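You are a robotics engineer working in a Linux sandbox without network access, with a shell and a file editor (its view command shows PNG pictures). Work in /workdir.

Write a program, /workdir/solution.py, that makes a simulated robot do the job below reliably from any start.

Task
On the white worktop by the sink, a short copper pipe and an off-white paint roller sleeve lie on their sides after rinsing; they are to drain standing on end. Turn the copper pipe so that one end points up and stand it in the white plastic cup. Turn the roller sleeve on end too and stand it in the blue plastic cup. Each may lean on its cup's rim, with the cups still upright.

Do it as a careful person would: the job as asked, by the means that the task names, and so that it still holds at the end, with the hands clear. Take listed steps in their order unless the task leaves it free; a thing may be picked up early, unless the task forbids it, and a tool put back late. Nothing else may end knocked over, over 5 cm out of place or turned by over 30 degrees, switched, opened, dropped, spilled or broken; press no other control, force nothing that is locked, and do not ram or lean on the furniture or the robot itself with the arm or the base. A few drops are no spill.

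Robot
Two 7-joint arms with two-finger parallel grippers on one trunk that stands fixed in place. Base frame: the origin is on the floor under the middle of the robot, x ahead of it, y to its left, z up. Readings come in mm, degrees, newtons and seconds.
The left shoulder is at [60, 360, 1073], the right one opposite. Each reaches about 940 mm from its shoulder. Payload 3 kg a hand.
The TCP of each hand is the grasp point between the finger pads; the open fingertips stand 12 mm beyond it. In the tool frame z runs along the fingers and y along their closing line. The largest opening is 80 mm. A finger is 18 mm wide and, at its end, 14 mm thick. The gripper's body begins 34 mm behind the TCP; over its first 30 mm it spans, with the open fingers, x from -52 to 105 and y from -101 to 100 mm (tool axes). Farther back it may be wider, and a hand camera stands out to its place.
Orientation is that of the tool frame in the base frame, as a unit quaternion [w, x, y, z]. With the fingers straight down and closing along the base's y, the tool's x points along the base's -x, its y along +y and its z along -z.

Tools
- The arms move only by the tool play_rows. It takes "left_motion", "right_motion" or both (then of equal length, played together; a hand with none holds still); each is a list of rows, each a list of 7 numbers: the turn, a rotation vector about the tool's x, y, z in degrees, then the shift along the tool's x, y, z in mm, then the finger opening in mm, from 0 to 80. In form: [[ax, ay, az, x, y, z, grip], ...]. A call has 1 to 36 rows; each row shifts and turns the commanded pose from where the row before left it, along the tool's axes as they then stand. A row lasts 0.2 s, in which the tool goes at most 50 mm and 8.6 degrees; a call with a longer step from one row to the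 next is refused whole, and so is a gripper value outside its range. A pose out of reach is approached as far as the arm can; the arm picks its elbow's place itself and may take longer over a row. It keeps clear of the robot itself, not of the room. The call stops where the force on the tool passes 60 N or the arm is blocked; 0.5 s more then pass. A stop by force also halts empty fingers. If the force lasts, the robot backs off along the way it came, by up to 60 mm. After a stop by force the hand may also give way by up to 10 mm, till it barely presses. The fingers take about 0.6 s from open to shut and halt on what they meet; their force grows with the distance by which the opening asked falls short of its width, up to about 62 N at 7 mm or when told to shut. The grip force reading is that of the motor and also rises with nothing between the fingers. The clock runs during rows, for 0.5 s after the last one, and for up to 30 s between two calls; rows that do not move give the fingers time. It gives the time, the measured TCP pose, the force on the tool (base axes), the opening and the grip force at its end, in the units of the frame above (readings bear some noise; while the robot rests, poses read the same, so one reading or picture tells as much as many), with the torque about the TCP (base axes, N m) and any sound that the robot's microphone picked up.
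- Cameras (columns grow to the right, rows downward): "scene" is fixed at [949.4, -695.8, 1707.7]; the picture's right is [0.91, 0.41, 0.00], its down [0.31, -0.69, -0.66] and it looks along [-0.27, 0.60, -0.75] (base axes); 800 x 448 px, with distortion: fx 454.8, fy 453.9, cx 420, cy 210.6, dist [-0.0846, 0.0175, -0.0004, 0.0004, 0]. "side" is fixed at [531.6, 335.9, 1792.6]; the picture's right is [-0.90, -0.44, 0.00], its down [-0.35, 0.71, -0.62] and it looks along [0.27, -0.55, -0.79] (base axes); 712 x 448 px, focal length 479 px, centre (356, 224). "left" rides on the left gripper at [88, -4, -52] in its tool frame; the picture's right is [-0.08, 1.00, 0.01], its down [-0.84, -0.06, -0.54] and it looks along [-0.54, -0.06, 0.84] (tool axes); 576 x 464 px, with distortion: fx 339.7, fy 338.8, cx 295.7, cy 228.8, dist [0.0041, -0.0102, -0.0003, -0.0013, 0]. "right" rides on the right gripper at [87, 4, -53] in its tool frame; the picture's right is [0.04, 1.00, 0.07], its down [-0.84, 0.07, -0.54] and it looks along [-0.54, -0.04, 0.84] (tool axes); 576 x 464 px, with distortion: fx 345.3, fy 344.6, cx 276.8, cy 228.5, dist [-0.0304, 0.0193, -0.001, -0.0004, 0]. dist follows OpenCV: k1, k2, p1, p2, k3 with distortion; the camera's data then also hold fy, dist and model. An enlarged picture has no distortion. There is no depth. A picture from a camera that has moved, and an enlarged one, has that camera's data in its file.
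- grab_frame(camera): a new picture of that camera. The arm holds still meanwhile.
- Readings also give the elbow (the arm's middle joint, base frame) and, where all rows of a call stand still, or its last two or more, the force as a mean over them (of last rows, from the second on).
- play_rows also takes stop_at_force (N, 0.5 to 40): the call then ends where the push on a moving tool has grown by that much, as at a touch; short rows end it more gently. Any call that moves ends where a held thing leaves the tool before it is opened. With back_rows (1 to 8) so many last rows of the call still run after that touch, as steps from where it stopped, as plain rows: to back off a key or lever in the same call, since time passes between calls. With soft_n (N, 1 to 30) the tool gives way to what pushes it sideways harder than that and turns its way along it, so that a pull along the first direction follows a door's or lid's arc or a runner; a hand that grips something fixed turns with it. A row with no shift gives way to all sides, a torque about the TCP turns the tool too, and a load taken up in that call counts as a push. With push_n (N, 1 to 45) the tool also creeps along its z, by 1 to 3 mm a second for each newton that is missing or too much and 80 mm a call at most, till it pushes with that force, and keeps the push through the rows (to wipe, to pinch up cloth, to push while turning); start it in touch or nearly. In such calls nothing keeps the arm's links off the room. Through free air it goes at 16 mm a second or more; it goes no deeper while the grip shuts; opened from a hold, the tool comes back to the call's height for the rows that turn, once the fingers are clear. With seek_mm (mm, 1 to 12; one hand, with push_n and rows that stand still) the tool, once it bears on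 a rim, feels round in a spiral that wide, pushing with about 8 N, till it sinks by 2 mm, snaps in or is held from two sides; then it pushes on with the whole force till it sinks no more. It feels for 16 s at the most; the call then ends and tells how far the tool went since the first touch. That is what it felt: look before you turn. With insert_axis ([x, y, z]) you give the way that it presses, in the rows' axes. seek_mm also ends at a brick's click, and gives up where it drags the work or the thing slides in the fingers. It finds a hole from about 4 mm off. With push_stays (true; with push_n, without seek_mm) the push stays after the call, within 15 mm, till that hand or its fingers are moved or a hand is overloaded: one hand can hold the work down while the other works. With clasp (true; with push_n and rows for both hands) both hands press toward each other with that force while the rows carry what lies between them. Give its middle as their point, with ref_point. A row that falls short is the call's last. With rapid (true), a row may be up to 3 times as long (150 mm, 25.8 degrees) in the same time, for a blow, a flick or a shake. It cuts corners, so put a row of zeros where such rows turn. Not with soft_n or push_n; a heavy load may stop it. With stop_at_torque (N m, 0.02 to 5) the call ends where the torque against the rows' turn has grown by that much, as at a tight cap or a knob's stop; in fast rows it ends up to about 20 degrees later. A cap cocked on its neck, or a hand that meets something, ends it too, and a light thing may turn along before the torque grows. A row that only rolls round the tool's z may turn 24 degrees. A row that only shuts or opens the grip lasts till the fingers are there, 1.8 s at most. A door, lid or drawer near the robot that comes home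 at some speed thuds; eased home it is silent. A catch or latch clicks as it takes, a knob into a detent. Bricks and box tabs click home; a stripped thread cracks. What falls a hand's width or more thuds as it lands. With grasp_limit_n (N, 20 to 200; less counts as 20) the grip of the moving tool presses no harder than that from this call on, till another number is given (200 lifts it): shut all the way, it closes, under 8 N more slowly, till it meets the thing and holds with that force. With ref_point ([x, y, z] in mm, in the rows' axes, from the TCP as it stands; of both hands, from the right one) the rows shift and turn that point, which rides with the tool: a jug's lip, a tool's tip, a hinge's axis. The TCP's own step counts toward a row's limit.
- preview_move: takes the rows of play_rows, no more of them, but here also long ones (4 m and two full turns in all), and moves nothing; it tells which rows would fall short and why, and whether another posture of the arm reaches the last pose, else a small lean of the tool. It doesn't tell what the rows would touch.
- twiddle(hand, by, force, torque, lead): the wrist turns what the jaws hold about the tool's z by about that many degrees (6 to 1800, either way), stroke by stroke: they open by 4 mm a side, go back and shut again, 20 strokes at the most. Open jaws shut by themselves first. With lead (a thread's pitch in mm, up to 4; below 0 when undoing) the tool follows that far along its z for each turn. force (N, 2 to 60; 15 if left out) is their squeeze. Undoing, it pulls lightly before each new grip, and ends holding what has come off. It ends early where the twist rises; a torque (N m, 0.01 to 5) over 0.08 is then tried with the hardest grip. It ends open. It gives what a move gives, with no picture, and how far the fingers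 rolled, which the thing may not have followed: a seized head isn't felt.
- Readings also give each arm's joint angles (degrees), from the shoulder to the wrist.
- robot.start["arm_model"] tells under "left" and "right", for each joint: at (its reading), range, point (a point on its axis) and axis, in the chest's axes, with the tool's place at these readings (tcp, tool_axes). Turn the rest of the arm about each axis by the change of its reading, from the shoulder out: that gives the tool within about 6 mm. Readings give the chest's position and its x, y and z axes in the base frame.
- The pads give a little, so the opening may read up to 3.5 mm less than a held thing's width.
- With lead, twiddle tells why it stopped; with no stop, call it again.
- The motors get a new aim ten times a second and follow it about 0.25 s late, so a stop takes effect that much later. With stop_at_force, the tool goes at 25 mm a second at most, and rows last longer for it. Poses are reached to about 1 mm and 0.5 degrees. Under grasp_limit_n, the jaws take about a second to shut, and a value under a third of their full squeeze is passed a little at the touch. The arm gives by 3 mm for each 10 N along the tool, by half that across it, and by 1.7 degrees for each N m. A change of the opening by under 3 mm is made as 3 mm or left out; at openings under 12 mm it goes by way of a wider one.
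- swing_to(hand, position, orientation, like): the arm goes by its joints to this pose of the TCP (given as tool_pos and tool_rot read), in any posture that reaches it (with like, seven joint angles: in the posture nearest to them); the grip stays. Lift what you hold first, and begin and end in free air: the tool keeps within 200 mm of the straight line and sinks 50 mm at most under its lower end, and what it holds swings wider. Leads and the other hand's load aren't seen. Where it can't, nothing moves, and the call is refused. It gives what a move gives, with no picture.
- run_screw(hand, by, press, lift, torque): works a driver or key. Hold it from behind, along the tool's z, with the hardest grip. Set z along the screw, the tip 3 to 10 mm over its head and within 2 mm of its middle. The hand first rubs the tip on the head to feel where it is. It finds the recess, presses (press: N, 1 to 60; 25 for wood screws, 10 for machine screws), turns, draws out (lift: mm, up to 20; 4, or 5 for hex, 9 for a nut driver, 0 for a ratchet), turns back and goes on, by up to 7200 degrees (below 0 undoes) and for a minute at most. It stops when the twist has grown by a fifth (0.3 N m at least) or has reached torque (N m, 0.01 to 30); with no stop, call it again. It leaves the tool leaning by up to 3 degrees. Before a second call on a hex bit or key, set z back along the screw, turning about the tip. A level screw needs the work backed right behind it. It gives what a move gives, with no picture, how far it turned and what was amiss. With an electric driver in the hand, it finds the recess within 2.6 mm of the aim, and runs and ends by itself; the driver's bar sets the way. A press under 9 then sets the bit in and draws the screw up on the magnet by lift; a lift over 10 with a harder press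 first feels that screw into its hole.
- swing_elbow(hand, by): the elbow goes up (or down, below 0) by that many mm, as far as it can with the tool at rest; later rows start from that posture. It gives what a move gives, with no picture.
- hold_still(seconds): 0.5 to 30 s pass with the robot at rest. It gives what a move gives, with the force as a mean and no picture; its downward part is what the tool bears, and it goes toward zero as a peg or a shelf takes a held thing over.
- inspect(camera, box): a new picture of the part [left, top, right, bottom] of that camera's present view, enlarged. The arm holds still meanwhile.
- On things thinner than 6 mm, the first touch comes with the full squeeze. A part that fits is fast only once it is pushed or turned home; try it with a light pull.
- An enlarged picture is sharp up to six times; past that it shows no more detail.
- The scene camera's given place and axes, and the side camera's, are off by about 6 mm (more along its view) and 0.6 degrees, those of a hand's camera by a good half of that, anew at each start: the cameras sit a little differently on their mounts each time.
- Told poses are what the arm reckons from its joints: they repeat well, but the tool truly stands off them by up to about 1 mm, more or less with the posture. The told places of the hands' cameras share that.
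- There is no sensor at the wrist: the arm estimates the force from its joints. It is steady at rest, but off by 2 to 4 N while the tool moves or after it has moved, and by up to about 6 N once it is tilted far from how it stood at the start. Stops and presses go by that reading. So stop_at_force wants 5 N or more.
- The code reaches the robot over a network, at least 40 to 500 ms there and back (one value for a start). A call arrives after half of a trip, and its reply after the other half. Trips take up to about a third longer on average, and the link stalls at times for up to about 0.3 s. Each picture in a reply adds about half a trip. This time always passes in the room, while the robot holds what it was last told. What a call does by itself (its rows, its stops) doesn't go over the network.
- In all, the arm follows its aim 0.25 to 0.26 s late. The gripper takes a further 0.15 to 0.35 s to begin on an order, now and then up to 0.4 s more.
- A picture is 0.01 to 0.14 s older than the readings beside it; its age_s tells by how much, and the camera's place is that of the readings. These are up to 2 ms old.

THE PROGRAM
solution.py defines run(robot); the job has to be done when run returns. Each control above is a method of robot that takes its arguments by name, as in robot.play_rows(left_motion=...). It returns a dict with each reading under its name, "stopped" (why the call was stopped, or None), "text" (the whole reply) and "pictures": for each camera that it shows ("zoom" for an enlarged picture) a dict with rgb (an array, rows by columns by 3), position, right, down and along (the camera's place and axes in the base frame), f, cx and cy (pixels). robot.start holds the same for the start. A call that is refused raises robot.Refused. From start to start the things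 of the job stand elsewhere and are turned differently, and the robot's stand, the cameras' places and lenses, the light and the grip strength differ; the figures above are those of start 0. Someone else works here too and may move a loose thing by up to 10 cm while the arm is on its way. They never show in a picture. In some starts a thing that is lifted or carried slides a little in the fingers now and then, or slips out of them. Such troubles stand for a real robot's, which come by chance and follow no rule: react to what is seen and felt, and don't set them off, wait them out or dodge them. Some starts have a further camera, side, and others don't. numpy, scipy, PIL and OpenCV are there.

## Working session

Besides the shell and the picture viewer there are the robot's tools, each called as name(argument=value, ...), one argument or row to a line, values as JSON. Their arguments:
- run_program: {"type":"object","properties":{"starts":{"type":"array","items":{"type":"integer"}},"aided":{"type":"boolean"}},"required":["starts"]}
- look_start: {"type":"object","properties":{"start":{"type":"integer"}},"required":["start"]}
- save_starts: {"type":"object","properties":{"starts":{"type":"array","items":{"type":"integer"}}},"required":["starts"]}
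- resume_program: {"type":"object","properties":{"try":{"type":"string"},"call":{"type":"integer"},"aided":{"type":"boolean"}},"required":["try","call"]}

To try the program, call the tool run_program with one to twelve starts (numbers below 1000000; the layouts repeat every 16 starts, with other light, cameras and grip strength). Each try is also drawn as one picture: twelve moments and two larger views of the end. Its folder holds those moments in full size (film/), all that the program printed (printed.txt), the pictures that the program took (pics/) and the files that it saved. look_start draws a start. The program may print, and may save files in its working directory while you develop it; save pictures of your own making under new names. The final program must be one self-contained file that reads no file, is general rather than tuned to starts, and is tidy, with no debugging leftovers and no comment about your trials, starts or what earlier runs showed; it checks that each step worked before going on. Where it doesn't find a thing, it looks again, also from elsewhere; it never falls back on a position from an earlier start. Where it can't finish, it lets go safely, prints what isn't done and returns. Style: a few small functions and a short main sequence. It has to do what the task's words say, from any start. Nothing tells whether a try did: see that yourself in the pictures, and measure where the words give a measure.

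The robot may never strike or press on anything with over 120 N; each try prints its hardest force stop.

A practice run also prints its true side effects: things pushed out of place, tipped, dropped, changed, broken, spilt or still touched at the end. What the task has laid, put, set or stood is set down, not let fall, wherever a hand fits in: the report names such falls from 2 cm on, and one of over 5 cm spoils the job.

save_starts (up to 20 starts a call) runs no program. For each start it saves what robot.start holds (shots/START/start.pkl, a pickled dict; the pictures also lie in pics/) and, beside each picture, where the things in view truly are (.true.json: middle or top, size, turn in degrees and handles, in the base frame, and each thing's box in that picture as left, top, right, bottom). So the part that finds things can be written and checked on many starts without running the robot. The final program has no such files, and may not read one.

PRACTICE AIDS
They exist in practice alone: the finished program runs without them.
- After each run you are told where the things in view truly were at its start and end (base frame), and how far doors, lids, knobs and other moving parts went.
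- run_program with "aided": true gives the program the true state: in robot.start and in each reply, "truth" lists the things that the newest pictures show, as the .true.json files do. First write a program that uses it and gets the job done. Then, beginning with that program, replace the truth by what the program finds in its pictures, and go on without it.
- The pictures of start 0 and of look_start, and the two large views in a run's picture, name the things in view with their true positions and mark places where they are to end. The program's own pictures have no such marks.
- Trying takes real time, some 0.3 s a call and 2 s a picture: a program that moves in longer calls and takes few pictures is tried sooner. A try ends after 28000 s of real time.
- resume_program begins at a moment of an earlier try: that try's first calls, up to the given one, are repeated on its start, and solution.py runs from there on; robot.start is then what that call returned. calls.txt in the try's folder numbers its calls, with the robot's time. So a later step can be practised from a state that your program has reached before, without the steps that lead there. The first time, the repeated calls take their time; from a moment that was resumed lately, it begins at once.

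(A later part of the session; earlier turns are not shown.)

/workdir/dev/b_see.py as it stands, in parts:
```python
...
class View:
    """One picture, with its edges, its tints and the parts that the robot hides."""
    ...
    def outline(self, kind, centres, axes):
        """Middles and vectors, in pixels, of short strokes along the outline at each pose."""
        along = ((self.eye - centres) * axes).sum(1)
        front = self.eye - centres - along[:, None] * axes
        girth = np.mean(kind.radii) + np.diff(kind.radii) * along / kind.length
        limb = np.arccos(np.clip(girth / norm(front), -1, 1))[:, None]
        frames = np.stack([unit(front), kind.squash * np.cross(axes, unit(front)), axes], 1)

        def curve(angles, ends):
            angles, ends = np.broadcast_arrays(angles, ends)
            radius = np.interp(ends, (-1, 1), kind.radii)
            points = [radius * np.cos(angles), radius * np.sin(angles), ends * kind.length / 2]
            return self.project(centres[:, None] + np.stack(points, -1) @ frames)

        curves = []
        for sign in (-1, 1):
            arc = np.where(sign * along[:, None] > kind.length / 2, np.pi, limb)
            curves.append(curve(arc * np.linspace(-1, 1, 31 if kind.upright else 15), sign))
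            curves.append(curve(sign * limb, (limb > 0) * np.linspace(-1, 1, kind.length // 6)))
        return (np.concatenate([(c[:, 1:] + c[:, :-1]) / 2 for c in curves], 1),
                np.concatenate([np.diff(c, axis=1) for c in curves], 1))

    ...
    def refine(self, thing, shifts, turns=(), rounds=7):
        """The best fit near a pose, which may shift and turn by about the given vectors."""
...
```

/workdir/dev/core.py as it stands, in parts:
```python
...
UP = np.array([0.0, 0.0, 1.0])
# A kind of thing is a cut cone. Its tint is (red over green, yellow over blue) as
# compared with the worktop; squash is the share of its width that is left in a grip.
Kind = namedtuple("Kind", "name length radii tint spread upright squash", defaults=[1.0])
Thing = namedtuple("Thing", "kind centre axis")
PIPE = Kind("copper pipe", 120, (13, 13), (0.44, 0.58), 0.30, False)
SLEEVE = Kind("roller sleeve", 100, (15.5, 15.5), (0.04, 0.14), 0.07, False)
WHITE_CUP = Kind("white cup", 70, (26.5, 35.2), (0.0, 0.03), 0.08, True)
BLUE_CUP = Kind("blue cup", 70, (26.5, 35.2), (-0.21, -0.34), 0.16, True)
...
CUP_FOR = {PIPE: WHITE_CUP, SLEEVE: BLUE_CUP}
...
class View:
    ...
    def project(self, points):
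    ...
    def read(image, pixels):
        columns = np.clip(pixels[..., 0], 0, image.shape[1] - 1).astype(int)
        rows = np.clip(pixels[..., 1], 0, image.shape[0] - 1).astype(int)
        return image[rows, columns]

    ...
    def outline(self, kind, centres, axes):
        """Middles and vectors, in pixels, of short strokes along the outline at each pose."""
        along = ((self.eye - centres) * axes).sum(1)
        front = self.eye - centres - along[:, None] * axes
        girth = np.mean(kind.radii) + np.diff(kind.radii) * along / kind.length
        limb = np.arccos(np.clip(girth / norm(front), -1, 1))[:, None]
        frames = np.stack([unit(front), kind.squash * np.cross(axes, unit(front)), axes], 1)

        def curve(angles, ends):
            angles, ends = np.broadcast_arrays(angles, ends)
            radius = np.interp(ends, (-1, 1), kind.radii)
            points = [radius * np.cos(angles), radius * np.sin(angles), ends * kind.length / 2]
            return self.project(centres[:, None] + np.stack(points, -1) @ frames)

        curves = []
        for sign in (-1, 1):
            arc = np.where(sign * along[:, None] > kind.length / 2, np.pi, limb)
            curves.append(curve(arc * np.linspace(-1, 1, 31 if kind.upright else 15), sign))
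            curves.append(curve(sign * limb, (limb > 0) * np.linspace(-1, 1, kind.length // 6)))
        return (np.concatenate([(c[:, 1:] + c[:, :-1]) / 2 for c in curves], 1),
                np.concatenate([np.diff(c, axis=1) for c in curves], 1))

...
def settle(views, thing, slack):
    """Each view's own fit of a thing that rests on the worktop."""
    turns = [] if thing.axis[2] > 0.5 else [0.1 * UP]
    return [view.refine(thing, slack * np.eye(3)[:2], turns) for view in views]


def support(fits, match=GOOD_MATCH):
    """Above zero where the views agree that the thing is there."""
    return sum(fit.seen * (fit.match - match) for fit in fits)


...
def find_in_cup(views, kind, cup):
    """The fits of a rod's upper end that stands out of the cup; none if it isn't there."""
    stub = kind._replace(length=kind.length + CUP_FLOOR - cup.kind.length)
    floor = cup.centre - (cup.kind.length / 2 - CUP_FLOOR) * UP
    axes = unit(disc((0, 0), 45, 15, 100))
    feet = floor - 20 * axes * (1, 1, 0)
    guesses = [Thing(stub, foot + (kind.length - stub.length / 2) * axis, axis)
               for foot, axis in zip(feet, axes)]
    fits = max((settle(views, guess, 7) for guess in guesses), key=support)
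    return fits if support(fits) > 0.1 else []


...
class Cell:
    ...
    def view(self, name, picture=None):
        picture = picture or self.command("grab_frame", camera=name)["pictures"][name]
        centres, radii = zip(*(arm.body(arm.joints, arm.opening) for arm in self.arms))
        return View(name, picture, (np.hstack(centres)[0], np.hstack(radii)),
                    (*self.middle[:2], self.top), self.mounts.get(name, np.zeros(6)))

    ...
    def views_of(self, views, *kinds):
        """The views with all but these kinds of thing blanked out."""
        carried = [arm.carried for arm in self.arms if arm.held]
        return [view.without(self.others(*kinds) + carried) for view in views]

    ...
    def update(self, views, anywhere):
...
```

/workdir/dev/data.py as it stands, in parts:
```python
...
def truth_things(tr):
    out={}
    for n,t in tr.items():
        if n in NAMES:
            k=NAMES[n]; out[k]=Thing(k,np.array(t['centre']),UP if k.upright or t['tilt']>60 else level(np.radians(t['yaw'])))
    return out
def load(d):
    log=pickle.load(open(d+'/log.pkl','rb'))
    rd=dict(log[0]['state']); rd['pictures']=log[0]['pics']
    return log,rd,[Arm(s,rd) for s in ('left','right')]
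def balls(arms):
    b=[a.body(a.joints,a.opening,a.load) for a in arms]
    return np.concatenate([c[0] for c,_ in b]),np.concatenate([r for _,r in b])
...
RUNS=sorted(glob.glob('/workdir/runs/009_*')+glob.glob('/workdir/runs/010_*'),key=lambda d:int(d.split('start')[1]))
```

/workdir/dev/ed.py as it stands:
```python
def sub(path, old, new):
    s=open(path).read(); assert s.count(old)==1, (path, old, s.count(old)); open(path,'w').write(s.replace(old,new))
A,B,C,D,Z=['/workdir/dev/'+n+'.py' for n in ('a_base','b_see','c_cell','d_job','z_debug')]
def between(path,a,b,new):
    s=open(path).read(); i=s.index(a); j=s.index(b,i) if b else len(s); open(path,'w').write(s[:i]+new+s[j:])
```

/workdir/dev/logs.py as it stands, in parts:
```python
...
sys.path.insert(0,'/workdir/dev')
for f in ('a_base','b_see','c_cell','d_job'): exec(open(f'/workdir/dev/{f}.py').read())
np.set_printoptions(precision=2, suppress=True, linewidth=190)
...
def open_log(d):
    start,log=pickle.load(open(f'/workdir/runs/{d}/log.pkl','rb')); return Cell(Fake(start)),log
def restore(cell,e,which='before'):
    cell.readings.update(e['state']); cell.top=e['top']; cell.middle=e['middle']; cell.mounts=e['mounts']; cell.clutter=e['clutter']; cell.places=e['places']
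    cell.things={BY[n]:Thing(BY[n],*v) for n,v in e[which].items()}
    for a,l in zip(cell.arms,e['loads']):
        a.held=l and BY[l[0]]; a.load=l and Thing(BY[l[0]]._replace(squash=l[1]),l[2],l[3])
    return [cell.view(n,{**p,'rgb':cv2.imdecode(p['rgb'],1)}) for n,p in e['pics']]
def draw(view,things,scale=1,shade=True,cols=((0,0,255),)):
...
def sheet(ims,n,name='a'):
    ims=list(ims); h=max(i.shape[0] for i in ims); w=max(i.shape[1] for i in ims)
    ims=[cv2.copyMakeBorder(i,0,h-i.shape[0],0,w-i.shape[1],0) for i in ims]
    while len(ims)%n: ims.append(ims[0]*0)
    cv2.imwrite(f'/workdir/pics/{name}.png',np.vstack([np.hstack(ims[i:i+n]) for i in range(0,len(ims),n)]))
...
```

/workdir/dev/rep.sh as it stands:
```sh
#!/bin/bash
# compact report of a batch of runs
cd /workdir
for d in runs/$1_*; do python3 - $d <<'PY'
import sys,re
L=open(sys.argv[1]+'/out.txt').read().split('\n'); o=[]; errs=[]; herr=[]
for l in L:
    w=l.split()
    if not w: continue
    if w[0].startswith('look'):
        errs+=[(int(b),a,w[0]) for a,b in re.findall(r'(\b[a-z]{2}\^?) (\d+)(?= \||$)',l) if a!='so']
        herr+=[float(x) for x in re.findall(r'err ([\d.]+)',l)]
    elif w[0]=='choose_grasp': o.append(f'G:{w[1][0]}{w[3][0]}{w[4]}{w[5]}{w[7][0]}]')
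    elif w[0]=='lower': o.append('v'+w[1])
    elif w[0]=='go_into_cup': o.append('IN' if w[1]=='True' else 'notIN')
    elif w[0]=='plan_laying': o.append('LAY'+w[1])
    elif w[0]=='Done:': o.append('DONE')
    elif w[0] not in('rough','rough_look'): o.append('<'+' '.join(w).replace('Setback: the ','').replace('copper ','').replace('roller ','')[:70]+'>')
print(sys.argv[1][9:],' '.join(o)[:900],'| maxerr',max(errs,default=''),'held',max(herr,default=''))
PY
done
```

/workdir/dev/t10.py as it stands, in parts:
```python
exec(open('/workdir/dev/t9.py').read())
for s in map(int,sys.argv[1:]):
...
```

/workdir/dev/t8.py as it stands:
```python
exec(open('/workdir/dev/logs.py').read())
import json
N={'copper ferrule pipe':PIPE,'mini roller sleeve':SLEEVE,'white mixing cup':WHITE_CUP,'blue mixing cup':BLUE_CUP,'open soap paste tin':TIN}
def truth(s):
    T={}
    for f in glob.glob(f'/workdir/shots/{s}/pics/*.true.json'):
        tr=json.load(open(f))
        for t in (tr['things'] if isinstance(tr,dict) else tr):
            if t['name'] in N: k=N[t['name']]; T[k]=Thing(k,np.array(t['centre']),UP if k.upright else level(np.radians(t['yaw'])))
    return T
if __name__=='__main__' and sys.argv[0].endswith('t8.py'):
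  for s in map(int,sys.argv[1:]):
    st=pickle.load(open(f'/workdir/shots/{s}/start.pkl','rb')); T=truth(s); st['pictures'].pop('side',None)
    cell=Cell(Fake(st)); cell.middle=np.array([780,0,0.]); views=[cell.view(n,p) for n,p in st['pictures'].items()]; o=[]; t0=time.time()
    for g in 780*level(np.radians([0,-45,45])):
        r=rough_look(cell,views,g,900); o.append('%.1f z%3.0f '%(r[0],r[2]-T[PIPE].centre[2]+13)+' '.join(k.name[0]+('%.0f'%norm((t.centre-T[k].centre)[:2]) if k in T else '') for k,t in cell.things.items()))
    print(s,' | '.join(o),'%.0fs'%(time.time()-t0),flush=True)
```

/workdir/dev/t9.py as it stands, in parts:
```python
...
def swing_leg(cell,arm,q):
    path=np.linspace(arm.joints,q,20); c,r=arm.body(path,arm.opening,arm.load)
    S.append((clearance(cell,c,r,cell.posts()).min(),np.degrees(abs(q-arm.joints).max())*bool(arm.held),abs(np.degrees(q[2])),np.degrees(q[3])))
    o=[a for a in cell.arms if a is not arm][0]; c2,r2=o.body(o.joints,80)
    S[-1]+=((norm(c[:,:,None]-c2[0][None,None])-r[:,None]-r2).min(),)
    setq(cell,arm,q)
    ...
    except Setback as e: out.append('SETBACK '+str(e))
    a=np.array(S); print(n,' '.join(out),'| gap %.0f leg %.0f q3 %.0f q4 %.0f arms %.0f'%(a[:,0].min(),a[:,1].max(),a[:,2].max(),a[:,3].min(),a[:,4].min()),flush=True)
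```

run_program(
  starts=[19,20,23,24,25,26,27,28],
  aided=true,
)

```text
start 19: the program ran to its end; ended at 157 s after 96 calls; force stops 0; side effects: none; picture: runs/015_start19/film.png
truly, at the start (base frame, mm): copper ferrule pipe middle [388.0, -600.0, 914.0], turned 178.0 degrees; white mixing cup middle [569.0, -877.0, 936.0], turned -172.0 degrees; mini roller sleeve middle [648.0, -374.0, 917.0], turned 51.0 degrees; blue mixing cup middle [476.0, -695.0, 936.0], turned -109.0 degrees
truly, at the end (base frame, mm): copper ferrule pipe middle [569.0, -877.0, 965.0], turned 172.0 degrees; white mixing cup middle [569.0, -877.0, 936.0], turned -172.0 degrees; mini roller sleeve middle [477.0, -695.0, 955.0], turned -70.0 degrees; blue mixing cup middle [478.0, -695.0, 936.0], turned -109.0 degrees
truly, parts that move: tap spout turns from 0 (shut) to 60 (open) degrees: 0 at the start, 0 to 0 on the way, 0 at the end; tap lever turns from 0 (shut) to 40 (open) degrees: -0 at the start, -0 to -0 on the way, -0 at the end; hide glue heater switch turns from 0 (shut) to 90 (open) degrees: 0 at the start, 0 to 0 on the way, 0 at the end; brush sink cupboard door turns from 0 (shut) to 94 (open) degrees: 0 at the start, 0 to 0 on the way, 0 at the end

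start 20: the program ran to its end; ended at 205 s after 105 calls; force stops 0; side effects: none; picture: runs/015_start20/film.png
truly, at the start (base frame, mm): copper ferrule pipe middle [668.0, -174.0, 931.0], turned 113.0 degrees; white mixing cup middle [842.0, -255.0, 953.0], turned 61.0 degrees; mini roller sleeve middle [693.0, 14.0, 934.0], turned 102.0 degrees; blue mixing cup middle [847.0, -26.0, 953.0], turned 72.0 degrees; open soap paste tin middle [798.0, 176.0, 933.0], turned -150.0 degrees
truly, at the end (base frame, mm): copper ferrule pipe middle [843.0, -254.0, 982.0], turned 102.0 degrees; white mixing cup middle [842.0, -255.0, 953.0], turned 61.0 degrees; mini roller sleeve middle [848.0, -26.0, 972.0], turned 129.0 degrees; blue mixing cup middle [846.0, -26.0, 953.0], turned 72.0 degrees; green nest box middle [302.0, -798.0, 1038.0], turned 174.0 degrees; copper hide glue kettle middle [647.0, 491.0, 898.0], turned 106.0 degrees
truly, parts that move: brush sink cupboard door turns from 0 (shut) to 94 (open) degrees: 0 at the start, 0 to 0 on the way, 0 at the end; tap spout turns from 0 (shut) to 60 (open) degrees: 0 at the start, 0 to 0 on the way, 0 at the end; hide glue heater switch turns from 0 (shut) to 90 (open) degrees: 0 at the start, 0 to 0 on the way, 0 at the end

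start 23: the program ran to its end; ended at 293 s after 151 calls; force stops 0; side effects: none; picture: runs/015_start23/film.png
truly, at the start (base frame, mm): copper ferrule pipe middle [683.0, -3.0, 927.0], turned -147.0 degrees; white mixing cup middle [936.0, -94.0, 949.0], turned -56.0 degrees; mini roller sleeve middle [672.0, 113.0, 930.0], turned -57.0 degrees; blue mixing cup middle [907.0, 295.0, 949.0], turned 94.0 degrees; open soap paste tin middle [791.0, 251.0, 929.0], turned 174.0 degrees; copper hide glue kettle middle [582.0, 542.0, 894.0], turned 118.0 degrees
truly, at the end (base frame, mm): copper ferrule pipe middle [936.0, -94.0, 978.0], turned -52.0 degrees; white mixing cup middle [936.0, -94.0, 949.0], turned -56.0 degrees; mini roller sleeve middle [911.0, 296.0, 968.0], turned -40.0 degrees; blue mixing cup middle [906.0, 295.0, 949.0], turned 94.0 degrees; green nest box roof middle [434.0, -786.0, 1121.0], turned to -0.0 degrees (shut 0.0, open 100.0); copper hide glue kettle middle [582.0, 542.0, 894.0], turned 118.0 degrees; green nest box middle [434.0, -784.0, 1034.0], turned -176.0 degrees; measuring jug middle [601.0, 688.0, 919.0], turned -72.0 degrees; red nest box middle [255.0, -801.0, 1034.0], turned -177.0 degrees; hide glue heater switch middle [695.0, 556.0, 892.0], turned to 0.0 degrees (shut 0.0, open 90.0)
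truly, parts that move: green nest box roof turns from 0 (shut) to 100 (open) degrees: -0 at the start, -0 to -0 on the way, -0 at the end; hide glue heater switch turns from 0 (shut) to 90 (open) degrees: 0 at the start, 0 to 0 on the way, 0 at the end; brush sink cupboard door turns from 0 (shut) to 94 (open) degrees: 0 at the start, 0 to 0 on the way, 0 at the end; tap spout turns from 0 (shut) to 60 (open) degrees: 0 at the start, 0 to 0 on the way, 0 at the end

start 24: the program ran to its end; ended at 177 s after 95 calls; force stops 0; side effects: none; picture: runs/015_start24/film.png
truly, at the start (base frame, mm): copper ferrule pipe middle [722.0, -148.0, 923.0], turned 51.0 degrees; white mixing cup middle [708.0, 53.0, 945.0], turned -89.0 degrees; mini roller sleeve middle [650.0, 177.0, 926.0], turned 25.0 degrees; blue mixing cup middle [867.0, 74.0, 945.0], turned 75.0 degrees
truly, at the end (base frame, mm): copper ferrule pipe middle [709.0, 55.0, 974.0], turned 131.0 degrees; white mixing cup middle [708.0, 53.0, 945.0], turned -89.0 degrees; mini roller sleeve middle [867.0, 75.0, 964.0], turned -136.0 degrees; blue mixing cup middle [867.0, 75.0, 945.0], turned 75.0 degrees; green nest box middle [369.0, -766.0, 1030.0], turned -180.0 degrees; copper hide glue kettle middle [579.0, 547.0, 890.0], turned 112.0 degrees; red nest box middle [189.0, -774.0, 1030.0], turned 180.0 degrees; hide glue heater switch middle [703.0, 557.0, 888.0], turned to 0.0 degrees (shut 0.0, open 90.0); measuring jug middle [595.0, 737.0, 915.0], turned -73.0 degrees
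truly, parts that move: hide glue heater switch turns from 0 (shut) to 90 (open) degrees: 0 at the start, 0 to 0 on the way, 0 at the end; green nest box roof turns from 0 (shut) to 100 (open) degrees: -0 at the start, -0 to -0 on the way, -0 at the end; red toy tipper lorry rear axle turns from 0 (shut) to 360 (open) degrees: -0 at the start, -0 to -0 on the way, -0 at the end; red toy tipper lorry tipping bed turns from 0 (shut) to 50 (open) degrees: -0 at the start, -0 to -0 on the way, -0 at the end; oak pencil box sliding lid slides from 0 (shut) to 150 (open) mm: 0 at the start, 0 to 0 on the way, 0 at the end

start 25: the program ran to its end; ended at 211 s after 99 calls; force stops 0; side effects: none; picture: runs/015_start25/film.png
truly, at the start (base frame, mm): copper ferrule pipe middle [709.0, -86.0, 924.0], turned 3.0 degrees; white mixing cup middle [781.0, -216.0, 946.0], turned 172.0 degrees; mini roller sleeve middle [678.0, 122.0, 926.0], turned 144.0 degrees; blue mixing cup middle [789.0, 78.0, 946.0], turned 164.0 degrees; open soap paste tin middle [800.0, 218.0, 926.0], turned -159.0 degrees; copper hide glue kettle middle [608.0, 534.0, 891.0], turned 111.0 degrees
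truly, at the end (base frame, mm): copper ferrule pipe middle [781.0, -213.0, 975.0], turned -23.0 degrees; white mixing cup middle [781.0, -216.0, 946.0], turned 172.0 degrees; mini roller sleeve middle [791.0, 81.0, 965.0], turned -145.0 degrees; blue mixing cup middle [789.0, 78.0, 946.0], turned 164.0 degrees; green nest box roof middle [359.0, -795.0, 1118.0], turned to -0.0 degrees (shut 0.0, open 100.0); red toy tipper lorry rear axle middle [387.0, -797.0, 1290.0], turned to -0.0 degrees (shut 0.0, open 360.0); green nest box middle [359.0, -793.0, 1031.0], turned 179.0 degrees; copper hide glue kettle middle [608.0, 534.0, 891.0], turned 111.0 degrees; red nest box roof middle [179.0, -799.0, 1118.0], turned to -0.0 degrees (shut 0.0, open 100.0); hide glue heater switch middle [725.0, 522.0, 889.0], turned to 0.0 degrees (shut 0.0, open 90.0); red nest box middle [179.0, -796.0, 1031.0], turned 178.0 degrees; measuring jug middle [650.0, 711.0, 915.0], turned -26.0 degrees
truly, parts that move: green nest box roof turns from 0 (shut) to 100 (open) degrees: -0 at the start, -0 to -0 on the way, -0 at the end; red nest box roof turns from 0 (shut) to 100 (open) degrees: -0 at the start, -0 to -0 on the way, -0 at the end; hide glue heater switch turns from 0 (shut) to 90 (open) degrees: 0 at the start, 0 to 0 on the way, 0 at the end; brush sink cupboard door turns from 0 (shut) to 94 (open) degrees: 0 at the start, 0 to 0 on the way, 0 at the end; tap spout turns from 0 (shut) to 60 (open) degrees: 0 at the start, 0 to 0 on the way, 0 at the end; red toy tipper lorry rear axle turns from 0 (shut) to 360 (open) degrees: -0 at the start, -0 to -0 on the way, -0 at the end

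start 26: the program ran to its end; ended at 189 s after 106 calls; force stops 0; side effects: none; picture: runs/015_start26/film.png
truly, at the start (base frame, mm): copper ferrule pipe middle [758.0, -160.0, 928.0], turned 128.0 degrees; white mixing cup middle [923.0, -167.0, 950.0], turned 49.0 degrees; mini roller sleeve middle [676.0, 116.0, 930.0], turned -115.0 degrees; blue mixing cup middle [701.0, 6.0, 950.0], turned 177.0 degrees
truly, at the end (base frame, mm): copper ferrule pipe middle [925.0, -167.0, 979.0], turned 49.0 degrees; white mixing cup middle [923.0, -167.0, 950.0], turned 49.0 degrees; mini roller sleeve middle [701.0, 6.0, 969.0], turned -105.0 degrees; blue mixing cup middle [701.0, 6.0, 950.0], turned 177.0 degrees; green nest box roof middle [394.0, -790.0, 1122.0], turned to -0.0 degrees (shut 0.0, open 100.0); copper hide glue kettle middle [587.0, 547.0, 895.0], turned 115.0 degrees; green nest box middle [394.0, -787.0, 1035.0], turned -178.0 degrees; red nest box roof middle [214.0, -802.0, 1122.0], turned to -0.0 degrees (shut 0.0, open 100.0); measuring jug middle [634.0, 676.0, 919.0], turned -72.0 degrees; hide glue heater switch middle [699.0, 543.0, 893.0], turned to 0.0 degrees (shut 0.0, open 90.0); red nest box middle [214.0, -799.0, 1035.0], turned -179.0 degrees
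truly, parts that move: green nest box roof turns from 0 (shut) to 100 (open) degrees: -0 at the start, -0 to -0 on the way, -0 at the end; red nest box roof turns from 0 (shut) to 100 (open) degrees: -0 at the start, -0 to -0 on the way, -0 at the end; hide glue heater switch turns from 0 (shut) to 90 (open) degrees: 0 at the start, 0 to 0 on the way, 0 at the end; tap spout turns from 0 (shut) to 60 (open) degrees: 0 at the start, 0 to 0 on the way, 0 at the end; tap lever turns from 0 (shut) to 40 (open) degrees: -0 at the start, -0 to -0 on the way, -0 at the end

start 27: the program ran to its end; ended at 210 s after 116 calls; force stops 0; side effects: none; picture: runs/015_start27/film.png
truly, at the start (base frame, mm): copper ferrule pipe middle [512.0, -495.0, 915.0], turned 68.0 degrees; white mixing cup middle [577.0, -833.0, 937.0], turned -158.0 degrees; mini roller sleeve middle [636.0, -367.0, 918.0], turned 12.0 degrees; blue mixing cup middle [871.0, -484.0, 937.0], turned 7.0 degrees
truly, at the end (base frame, mm): copper ferrule pipe middle [577.0, -832.0, 966.0], turned 31.0 degrees; white mixing cup middle [577.0, -833.0, 937.0], turned -158.0 degrees; mini roller sleeve middle [870.0, -484.0, 956.0], turned -84.0 degrees; blue mixing cup middle [871.0, -484.0, 937.0], turned 7.0 degrees
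truly, parts that move: brush sink cupboard door turns from 0 (shut) to 94 (open) degrees: 0 at the start, 0 to 0 on the way, 0 at the end; tap spout turns from 0 (shut) to 60 (open) degrees: 0 at the start, 0 to 0 on the way, 0 at the end; tap lever turns from 0 (shut) to 40 (open) degrees: -0 at the start, -0 to -0 on the way, -0 at the end; hide glue heater switch turns from 0 (shut) to 90 (open) degrees: 0 at the start, 0 to 0 on the way, 0 at the end

start 28: the program ran to its end; ended at 352 s after 180 calls; force stops 0; side effects: none; picture: runs/015_start28/film.png
truly, at the start (base frame, mm): copper ferrule pipe middle [714.0, -113.0, 930.0], turned 31.0 degrees; white mixing cup middle [912.0, -185.0, 953.0], turned -2.0 degrees; mini roller sleeve middle [738.0, 88.0, 933.0], turned -85.0 degrees; blue mixing cup middle [883.0, -33.0, 953.0], turned -33.0 degrees; open soap paste tin middle [810.0, 245.0, 932.0], turned -179.0 degrees
truly, at the end (base frame, mm): copper ferrule pipe middle [912.0, -185.0, 981.0], turned -166.0 degrees; white mixing cup middle [912.0, -185.0, 953.0], turned -2.0 degrees; mini roller sleeve middle [879.0, -36.0, 971.0], turned -133.0 degrees; blue mixing cup middle [882.0, -33.0, 953.0], turned -33.0 degrees; green nest box roof middle [417.0, -801.0, 1124.0], turned to -0.0 degrees (shut 0.0, open 100.0); red toy tipper lorry rear axle middle [445.0, -802.0, 1297.0], turned to -0.0 degrees (shut 0.0, open 360.0); red toy tipper lorry tipping bed middle [426.0, -803.0, 1317.0], turned to -0.0 degrees (shut 0.0, open 50.0); red toy tipper lorry front axle middle [349.0, -806.0, 1297.0], turned to -0.0 degrees (shut 0.0, open 360.0); red toy tipper lorry middle [397.0, -804.0, 1320.0], turned -178.0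 degrees; green nest box middle [417.0, -798.0, 1037.0], turned -179.0 degrees; red nest box roof middle [238.0, -809.0, 1124.0], turned to -0.0 degrees (shut 0.0, open 100.0); copper hide glue kettle middle [630.0, 513.0, 898.0], turned 115.0 degrees; oak pencil box middle [376.0, -785.0, 1444.0], turned -177.0 degrees; measuring jug middle [616.0, 683.0, 922.0], turned -108.0 degrees; red nest box middle [238.0, -806.0, 1037.0], turned 180.0 degrees
truly, parts that move: green nest box roof turns from 0 (shut) to 100 (open) degrees: -0 at the start, -0 to -0 on the way, -0 at the end; red toy tipper lorry rear axle turns from 0 (shut) to 360 (open) degrees: -0 at the start, -0 to -0 on the way, -0 at the end; red toy tipper lorry tipping bed turns from 0 (shut) to 50 (open) degrees: -0 at the start, -0 to -0 on the way, -0 at the end; red toy tipper lorry front axle turns from 0 (shut) to 360 (open) degrees: -0 at the start, -0 to -0 on the way, -0 at the end; red nest box roof turns from 0 (shut) to 100 (open) degrees: -0 at the start, -0 to -0 on the way, -0 at the end; blue toy tipper lorry rear axle turns from 0 (shut) to 360 (open) degrees: -0 at the start, -0 to -0 on the way, -0 at the end; blue toy tipper lorry tipping bed turns from 0 (shut) to 50 (open) degrees: -0 at the start, -0 to -0 on the way, -0 at the end; tap spout turns from 0 (shut) to 60 (open) degrees: 0 at the start, 0 to 0 on the way, 0 at the end
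```

```bash
cd /workdir && bash dev/rep.sh 015
```

```text
start19 G:cr9[40,T] v-4.8 v1.3 IN G:rr25[40,T] v-1.8 v1.0 IN DONE DONE <cpu 59> | maxerr (5, 'ro', 'look4') held 2.6
start20 G:cr25[35,T] v-5.8 v-1.5 IN G:rl26[40,T] v-2.3 v1.2 IN DONE DONE <cpu 67> | maxerr (3, 'ro', 'look2') held 2.6
start23 G:cr28[40,T] v-3.6 <pipe slipped out of the fingers> G:cr28[40,T] v-2.1 v-1.8 IN G:rl22[35,T] v-2.7 v0.8 IN DONE DONE <cpu 90> | maxerr (3, 'co^', 'look10') held 2.5
start24 G:cr25[40,T] v-4.3 v1.0 IN G:rl24[40,T] v-1.1 v0.6 IN DONE DONE <cpu 68> | maxerr (25, 'co^', 'look8') held 3.0
start25 G:cr25[40,T] v-5.9 v0.3 IN G:rl15[40,T] v-2.0 v0.7 IN DONE DONE <cpu 60> | maxerr (3, 'bl', 'look13') held 1.7
start26 G:cr26[30,T] <pipe has moved> G:cr24[40,T] v-5.0 v-0.5 IN G:rl12[35,T] v-1.9 v-0.0 IN DONE DONE <cpu 71> | maxerr (8, 'co', 'look1') held 1.6
start27 G:cr26[40,T] <pipe has moved> G:cr26[40,T] v-2.5 v-1.2 IN G:rr27[35,T] v-2.0 v0.2 IN <Setback: not found: sleeve> DONE DONE <cpu 78> | maxerr (3, 'ro', 'look2') held 1.5
start28 G:cr26[40,T] <pipe has moved> G:cr26[40,T] v-3.2 <pipe slipped out of the fingers> G:cr27[40,T] v-2.1 <pipe slipped out of the fingers> G:cr28[40,T] v-1.9 v-0.5 IN G:rl28[35,T] v-2.5 v-0.3 IN DONE DONE <cpu 95> | maxerr (6, 'co', 'look1') held 2.9
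```

```bash
cd /workdir && tail -9 runs/015_start27/out.txt; cat > /tmp/v.py <<'EOF'
exec(open('/workdir/dev/logs.py').read())
ims=[]
for d in sorted(glob.glob('runs/015_*')):
    cell,log=open_log(d[5:])
    idx=[i for i,e in enumerate(log) if not any(e['loads']) and e['truth']['roller sleeve']['tilt']>60]
    for i in idx[:3]:
        views=restore(cell,log[i],'after'); cup=cell.things[BLUE_CUP]; t=log[i]['truth']['roller sleeve']
        stub=Thing(SLEEVE._replace(length=34),np.array(t['centre'])+33*UP,UP)
        f=settle(cell.views_of(views,SLEEVE,BLUE_CUP),stub,7)
        print(d[-2:],i,'%.2f'%support(f),' '.join('%s %.2f/%.2f (%d,%d)'%(x.view.name[0],x.match,x.seen,*100*x.view.read(x.view.tint,x.view.project(x.thing.centre))) for x in f if x.seen>.05))
        if d.endswith('27') and len(views)>1 and len(ims)<6:
            for x in f:
                p=x.view.project(stub.centre).astype(int); im=cv2.copyMakeBorder(draw(x.view,[x.thing],2),200,200,200,200,0); ims.append(im[2*p[1]+60:2*p[1]+340,2*p[0]+60:2*p[0]+340])
sheet(ims,6)
EOF
python3 /tmp/v.py
```

```text
   look17 169.2 bl 1 | so 1 | wh 1 | co^ 1 | ro?^ 1
Setback: not found: roller sleeve
   look18 169.2 bl 1 | so 1 | wh 1 | co^ 1 | ro?^ 1
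   look19 181.3 bl 1 | so 1 | wh 0 | co^ 1 | ro^ 0
   look20 191.7 bl 0 | so 1 | wh 0 | co^ 1 | ro?^ 0
   look21 204.9 bl 1 | so 1 | wh 0 | co^ 1 | ro^ 0
Done: the copper pipe stands in the white cup.
Done: the roller sleeve stands in the blue cup.
cpu 78
19 13 -0.03 r 0.29/0.89 (7,20)
19 14 0.31 r 0.45/1.00 (3,15) s 0.50/1.00 (4,13)
19 15 0.43 r 0.49/1.00 (3,14) r 0.42/1.00 (4,13) s 0.51/0.84 (4,13)
20 14 0.16 l 0.32/1.00 (2,10) s 0.48/1.00 (4,20)
20 15 0.60 l 0.50/1.00 (3,11) l 0.41/1.00 (4,14) r 0.35/1.00 (3,12) r 0.49/1.00 (4,16) s 0.44/1.00 (4,16)
23 18 -0.04 l 0.18/1.00 (0,6) s 0.48/0.57 (4,15)
23 19 0.67 l 0.46/1.00 (2,11) l 0.42/1.00 (4,15) r 0.43/1.00 (4,12) r 0.36/1.00 (4,14) s 0.60/1.00 (5,16)
23 20 0.32 l 0.48/1.00 (3,11) l 0.43/1.00 (4,15) r 0.02/1.00 (-2,-3) r 0.39/1.00 (5,15) s 0.60/1.00 (5,17)
24 13 0.15 l 0.35/0.90 (6,15) s 0.44/1.00 (5,15)
24 14 0.44 l 0.41/1.00 (4,9) r 0.47/1.00 (4,10) s 0.53/1.00 (3,9)
25 13 0.15 l 0.37/0.81 (3,14) s 0.43/0.96 (4,16)
25 14 0.44 l 0.44/1.00 (3,15) r 0.50/1.00 (5,19) s 0.46/1.00 (2,12)
26 16 0.15 l 0.46/0.76 (4,9) s 0.39/0.61 (4,11)
26 17 0.30 l 0.45/1.00 (4,8) r 0.40/1.00 (3,7) s 0.42/1.00 (3,9)
27 16 -0.03 r 0.24/0.77 (6,7) s 0.36/1.00 (3,8)
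27 17 -0.01 r 0.27/0.73 (6,13) s 0.35/1.00 (3,8)
27 18 -0.01 r 0.28/0.73 (6,12) s 0.34/1.00 (3,8)
28 24 0.06 l 0.40/0.81 (4,9) s 0.32/0.71 (2,10)
28 25 0.53 l 0.45/1.00 (3,9) l 0.44/1.00 (4,9) r 0.42/1.00 (3,11) r 0.47/1.00 (4,12) s 0.35/0.84 (3,9)
28 26 0.65 l 0.57/1.00 (3,8) l 0.42/1.00 (5,9) r 0.42/1.00 (4,10) r 0.49/1.00 (5,14) s 0.37/0.87 (3,10)
```

View /workdir/pics/a.png

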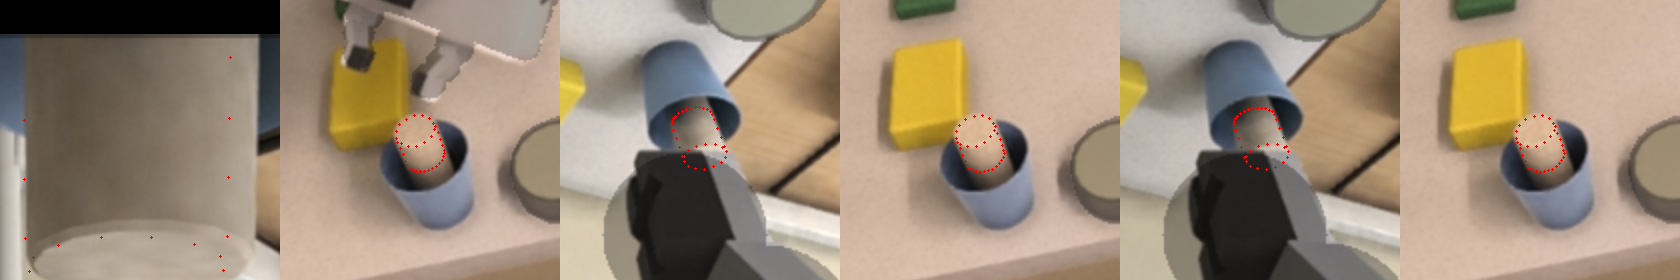

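```bash
cd /workdir && python3 - <<'EOF'
exec(open('/workdir/dev/ed.py').read())
sub(A,'''# compared with the worktop; squash is the share of its width that is left in a grip.
Kind = namedtuple("Kind", "name length radii tint spread upright squash", defaults=[1.0])''','''# compared with the worktop; squash is the share of its width that is left in a grip;
# a stub is the upper part of a longer thing, and so shows no edge at its lower end.
Kind = namedtuple("Kind", "name length radii tint spread upright squash stub", defaults=[1, False])''')
sub(B,'''            curves.append(curve(arc * np.linspace(-1, 1, 31 if kind.upright else 15), sign))
''','''            if sign > 0 or not kind.stub:
                curves.append(curve(arc * np.linspace(-1, 1, 31 if kind.upright else 15), sign))
''')
sub(B,'cup.kind.length)\n    floor','cup.kind.length, stub=True)\n    floor')
EOF
cat > /tmp/v.py <<'EOF'
exec(open('/workdir/dev/logs.py').read().replace("exec(open(f'/workdir/dev/{f}.py').read())","exec(open(f'/workdir/dev/{f}.py').read().replace('''key=support)\\n    return fits if support(fits) > 0.1 else []\\n\\n\\ndef adjust''','''key=support)\\n    return fits\\ndef adjust'''))"))
for d in sorted(glob.glob('runs/015_*'))[int(sys.argv[1])::2]:
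    cell,log=open_log(d[5:]); R={}
    for i,e in enumerate(log):
        views=restore(cell,e,'after')
        for k,c in CUP_FOR.items():
            if any(a.held==k for a in cell.arms): continue
            f=find_in_cup(cell.views_of(views,k,c),k,cell.things[c])
            R.setdefault((k.name[0],e['truth'][k.name]['tilt']>60),[]).append(support(f))
    print(d[-2:],*[f'{k[0]}{"+" if k[1] else "-"} '+str(np.sort(v)[:4] if k[1] else np.sort(v)[-2:]) for k,v in sorted(R.items())],flush=True)
EOF
export OMP_NUM_THREADS=1; python3 /tmp/v.py 0 > /tmp/o1 & python3 /tmp/v.py 1 > /tmp/o2; wait; cat /tmp/o1 /tmp/o2
```

```text
19 c- [-0.29 -0.29] c+ [0.29 0.29 0.3  0.37] r- [0. 0.] r+ [0.04 0.44 0.61]
23 c- [-0.3 -0.3] c+ [0.3  0.31 0.31 0.32] r- [-0.3 -0.3] r+ [0.04 0.56 0.91]
25 c- [-0.37 -0.31] c+ [0.41 0.41 0.41 0.41] r- [-0.31 -0.31] r+ [0.21 0.58]
27 c- [-0.31 -0.31] c+ [0.22 0.38 0.38 0.38] r- [-0.26 -0.25] r+ [-0.01  0.07  0.07  0.12]
20 c- [-0.3 -0.3] c+ [0.31 0.31 0.33 0.33] r- [-0.27 -0.27] r+ [0.21 0.79]
24 c- [-0.24 -0.23] c+ [0.12 0.13 0.13 0.19] r- [-0.32 -0.32] r+ [0.2 0.6]
26 c- [-0.3  -0.28] c+ [0.38 0.4  0.4  0.42] r- [-0.31 -0.31] r+ [0.22 0.41]
28 c- [-0.31 -0.31] c+ [0.35 0.36 0.36 0.41] r- [-0.08 -0.08] r+ [0.14 0.69 0.84]
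```

```bash
cd /workdir && python3 - <<'EOF'
exec(open('/workdir/dev/ed.py').read())
T='/workdir/dev/t9.py'
sub(T,"-r2).min(),)","-r2).min(),(c[...,1]-r)[(c[...,0]<620)].min())")
sub(T,"arms %.0f'%(","arms %.0f y %.0f'%("); sub(T,"a[:,4].min())","a[:,4].min(),a[:,5].min())")
EOF
export OMP_NUM_THREADS=1; python3 dev/t9.py $(seq 16 63) 82 89 > /tmp/o1 & python3 dev/t9.py $(seq 96 143) > /tmp/o2; wait; cat /tmp/o1 /tmp/o2 | awk '$1%16!=3 && $1%16!=6 && $1%16!=11 {print $NF, $1}' | sort -n | head -8 | tr '\n' ';'; cat /tmp/o1 /tmp/o2 | awk '{print $(NF-2), $1}' | sort -n | head -5 | tr '\n' ';'
```

```text
-616 37;-594 136;-582 109;-582 125;-582 32;-582 45;-582 61;-581 112;46 82;66 40;105 89;134 112;134 128;
```

save_starts(
  starts=[1000,20001,50002,100003,200004,300005,400006,500007,600008,700009,800010,900011,999996,777773,555566,333343],
)

```text
shots/1000: start.pkl, pics/000_scene.true.json, pics/000_right.true.json, pics/000_left.true.json, pics/000_side.true.json
shots/20001: start.pkl, pics/000_scene.true.json, pics/000_right.true.json, pics/000_left.true.json, pics/000_side.true.json
shots/50002: start.pkl, pics/000_scene.true.json, pics/000_right.true.json, pics/000_left.true.json, pics/000_side.true.json
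shots/100003: start.pkl, pics/000_scene.true.json, pics/000_right.true.json, pics/000_left.true.json, pics/000_side.true.json
shots/200004: start.pkl, pics/000_scene.true.json, pics/000_right.true.json, pics/000_left.true.json, pics/000_side.true.json
shots/300005: start.pkl, pics/000_scene.true.json, pics/000_right.true.json, pics/000_left.true.json, pics/000_side.true.json
shots/400006: start.pkl, pics/000_scene.true.json, pics/000_right.true.json, pics/000_left.true.json, pics/000_side.true.json
shots/500007: start.pkl, pics/000_scene.true.json, pics/000_right.true.json, pics/000_left.true.json, pics/000_side.true.json
shots/600008: start.pkl, pics/000_scene.true.json, pics/000_right.true.json, pics/000_left.true.json, pics/000_side.true.json
shots/700009: start.pkl, pics/000_scene.true.json, pics/000_right.true.json, pics/000_left.true.json, pics/000_side.true.json
shots/800010: start.pkl, pics/000_scene.true.json, pics/000_right.true.json, pics/000_left.true.json, pics/000_side.true.json
shots/900011: start.pkl, pics/000_scene.true.json, pics/000_right.true.json, pics/000_left.true.json, pics/000_side.true.json
shots/999996: start.pkl, pics/000_scene.true.json, pics/000_right.true.json, pics/000_left.true.json, pics/000_side.true.json
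shots/777773: start.pkl, pics/000_scene.true.json, pics/000_right.true.json, pics/000_left.true.json, pics/000_side.true.json
shots/555566: start.pkl, pics/000_scene.true.json, pics/000_right.true.json, pics/000_left.true.json, pics/000_side.true.json
shots/333343: start.pkl, pics/000_scene.true.json, pics/000_right.true.json, pics/000_left.true.json, pics/000_side.true.json
```

```bash
cd /workdir && python3 - <<'EOF'
import json,glob,os,collections
S=collections.defaultdict(collections.Counter)
for d in glob.glob('shots/*'):
    T={}
    for f in glob.glob(d+'/pics/*.true.json'):
        tr=json.load(open(f))
        for t in (tr['things'] if isinstance(tr,dict) else tr): T[t['name']]=tuple(t.get('size',()))
    for n,s in T.items(): S[n][s]+=1
    S['side'][os.path.exists(d+'/pics/000_side.png')]+=1
for n in S: print(n,dict(S[n]))
EOF
export OMP_NUM_THREADS=1; python3 dev/t8.py 1000 20001 50002 100003 200004 300005 400006 500007 > /tmp/o1 & python3 dev/t8.py 600008 700009 800010 900011 999996 777773 555566 333343 > /tmp/o2; wait; cat /tmp/o1 /tmp/o2
```

```text
copper ferrule pipe {(120.0, 26.0, 26.0): 36}
white mixing cup {(72.0, 70.0, 70.0): 36}
mini roller sleeve {(100.0, 31.0, 31.0): 36}
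blue mixing cup {(72.0, 70.0, 70.0): 36}
side {True: 36}
open soap paste tin {(81.0, 81.0, 30.0): 17}
copper hide glue kettle {(179.0, 91.0, 81.0): 9}
hide glue heater switch {(): 3}
green hand towel {(): 2}
1000 2.5 z -0 b9 s3 w3 c5 r10 | 0.6 z -3 c6 | 0.4 z-10 c877 13s
20001 2.9 z  3 b10 s13 w7 c6 r7 | 0.8 z -6 c7 | 0.0 z-13  14s
50002 3.1 z  1 b7 s w7 c6 r8 | 0.0 z-12  | 0.1 z-12 c817 17s
100003 0.0 z -1  | 3.1 z 13 b6 s w6 c3 r7 | 0.0 z -1  15s
200004 3.3 z -1 b13 s w17 c10 r13 | 1.4 z -5 w18 c10 | 0.0 z-18  17s
300005 1.6 z  5 b12 s c22 r11 | 0.7 z 10 c18 r399 | 0.2 z-18 r470 15s
400006 0.1 z -1 c705 | 3.0 z  0 b9 s5 w4 c6 r4 | 0.0 z -1  13s
500007 3.0 z -7 b4 s2 w1 c3 r3 | 0.0 z-14  | 0.1 z-14 b3 12s
600008 2.5 z -4 b5 s6 w4 c3 r3 | 0.9 z -7 c3 | 0.1 z-10 r312 11s
700009 3.2 z  0 b4 s7 w5 c2 r5 | 0.3 z  1 w5 | 0.1 z -6 c785 14s
800010 2.8 z  1 b7 w9 c4 r9 | 1.2 z -1 c4 | 0.0 z-15  15s
900011 0.0 z -2  | 2.0 z 10 b10 s w4 c3 r9 | 0.0 z -2  15s
999996 2.6 z 14 b6 s w8 c8 r6 | 0.7 z  2 c5 | 0.0 z-17  14s
777773 2.0 z  1 b6 s w16 c12 r4 | 0.6 z  3 c11 r371 | 0.0 z-13  15s
555566 3.7 z -2 b5 s3 w6 c4 r3 | 0.0 z -8  | 0.0 z -8  12s
333343 3.2 z  9 b7 s w4 c6 r10 | 1.2 z 11 c7 | 0.4 z-15 c860 r590 18s
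```

```bash
cd /workdir && cat > /tmp/v.py <<'EOF'
exec(open('/workdir/dev/data.py').read())
Z=np.zeros(6); sc=np.arange(.9,1.101,.02)
for d in RUNS[int(sys.argv[1])::2]:
    log,rd,arms=load(d); T=truth_things(log[2]['truth']); top=T[PIPE].centre[2]-13; err,t2=pickle.load(open(d+'/cal.pkl','rb'))
    W=(T[PIPE].centre+T[BLUE_CUP].centre)/2; views=[]
    for e in log[:3]:
        rd.update(e['state'])
        views+=[View(c,p,balls(arms),(*W[:2],top),Z) for c,p in e['pics'].items() if c!='side']
    o=[]
    for k in (PIPE,SLEEVE,WHITE_CUP,BLUE_CUP):
        fits=settle(views,T[k]._replace(centre=T[k].centre+(t2-top)*UP),20)
        S=np.array([support([f.view.refine(f.thing._replace(kind=k._replace(length=k.length*s,radii=s*np.array(k.radii))),2*np.eye(3)[:2],rounds=3) for f in fits]) for s in sc])
        o.append('%.2f %.1f/%.1f/%.1f/%.1f'%(sc[S.argmax()],S.max(),S[5],S[2],S[8]))
    print(d[-2:],'%4.1f'%(t2-top),' | '.join(o),flush=True)
EOF
sed -i 's|np.linspace(-1, 1, kind.length // 6)|np.linspace(-1, 1, int(kind.length / 6))|' dev/b_see.py
export OMP_NUM_THREADS=1; python3 /tmp/v.py 0 > /tmp/o1 & python3 /tmp/v.py 1 > /tmp/o2; wait; cat /tmp/o1 /tmp/o2
```

```text
t0  2.1 1.00 1.9/1.9/1.5/1.5 | 1.00 1.3/1.3/0.9/1.0 | 1.00 0.7/0.7/0.4/0.2 | 1.00 1.4/1.4/1.0/0.8
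t2 -1.0 1.00 2.0/2.0/1.6/1.5 | 1.00 0.9/0.9/0.4/0.6 | 1.02 1.2/1.0/0.2/0.8 | 1.00 1.9/1.9/1.1/1.1
t4  4.9 1.02 2.3/2.3/1.9/1.8 | 1.02 1.0/1.0/0.7/0.9 | 1.02 1.6/1.4/0.3/0.9 | 1.00 1.9/1.9/1.1/1.3
t6  0.2 1.02 1.7/1.7/1.4/1.4 | 1.02 1.3/1.2/0.5/1.0 | 1.02 1.1/0.9/0.2/0.5 | 1.02 1.6/1.6/0.8/1.2
t8 -0.1 1.00 1.8/1.8/1.4/1.4 | 1.00 0.8/0.8/0.3/0.5 | 1.02 1.3/1.3/0.3/0.5 | 1.00 2.0/2.0/1.3/1.2
10  0.9 1.00 2.3/2.3/2.0/1.8 | 1.00 0.6/0.6/0.3/0.4 | 1.00 1.0/1.0/0.3/0.3 | 1.00 1.8/1.8/1.2/0.8
12  5.6 1.00 2.1/2.1/1.8/1.6 | 1.00 1.6/1.6/1.1/1.4 | 1.00 1.4/1.4/0.4/0.4 | 1.00 1.8/1.8/1.4/0.9
14 -3.3 1.00 2.2/2.2/1.9/1.7 | 1.00 1.4/1.4/1.0/1.2 | 1.02 1.3/1.3/0.3/0.7 | 1.00 1.4/1.4/1.0/1.0
t1  2.2 1.00 2.0/2.0/1.5/1.5 | 1.00 0.9/0.9/0.5/0.6 | 1.00 1.4/1.4/0.2/0.5 | 1.00 1.9/1.9/1.2/1.1
t3  3.9 1.00 1.7/1.7/1.3/1.3 | 1.02 0.4/0.4/0.2/0.3 | 1.02 0.8/0.8/0.2/0.6 | 1.00 1.6/1.6/0.8/1.0
t5 -1.2 1.02 2.1/2.0/1.7/1.8 | 1.00 1.1/1.1/0.7/0.8 | 1.02 1.0/0.9/-0.0/0.8 | 1.00 1.6/1.6/0.9/1.1
t7  0.6 1.00 2.2/2.2/1.7/1.7 | 1.00 0.9/0.9/0.6/0.8 | 1.02 1.1/1.0/0.2/0.6 | 1.00 1.6/1.6/0.9/1.0
t9  0.8 1.00 2.0/2.0/1.6/1.5 | 1.00 1.3/1.3/1.0/0.9 | 1.02 1.4/1.2/0.4/0.7 | 1.00 1.7/1.7/1.2/1.0
11  0.8 1.00 1.5/1.5/1.2/1.2 | 1.00 1.2/1.2/0.7/1.0 | 1.04 0.9/0.7/0.1/0.8 | 1.00 1.6/1.6/1.3/1.2
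13  0.7 0.98 1.6/1.6/1.4/1.1 | 1.00 0.9/0.9/0.7/0.6 | 1.00 0.6/0.6/0.3/0.3 | 1.00 2.0/2.0/1.5/1.1
15  3.7 1.00 2.0/2.0/1.7/1.6 | 1.00 1.2/1.2/0.6/0.9 | 1.02 1.3/1.1/0.1/1.0 | 1.00 1.7/1.7/1.1/1.1
```

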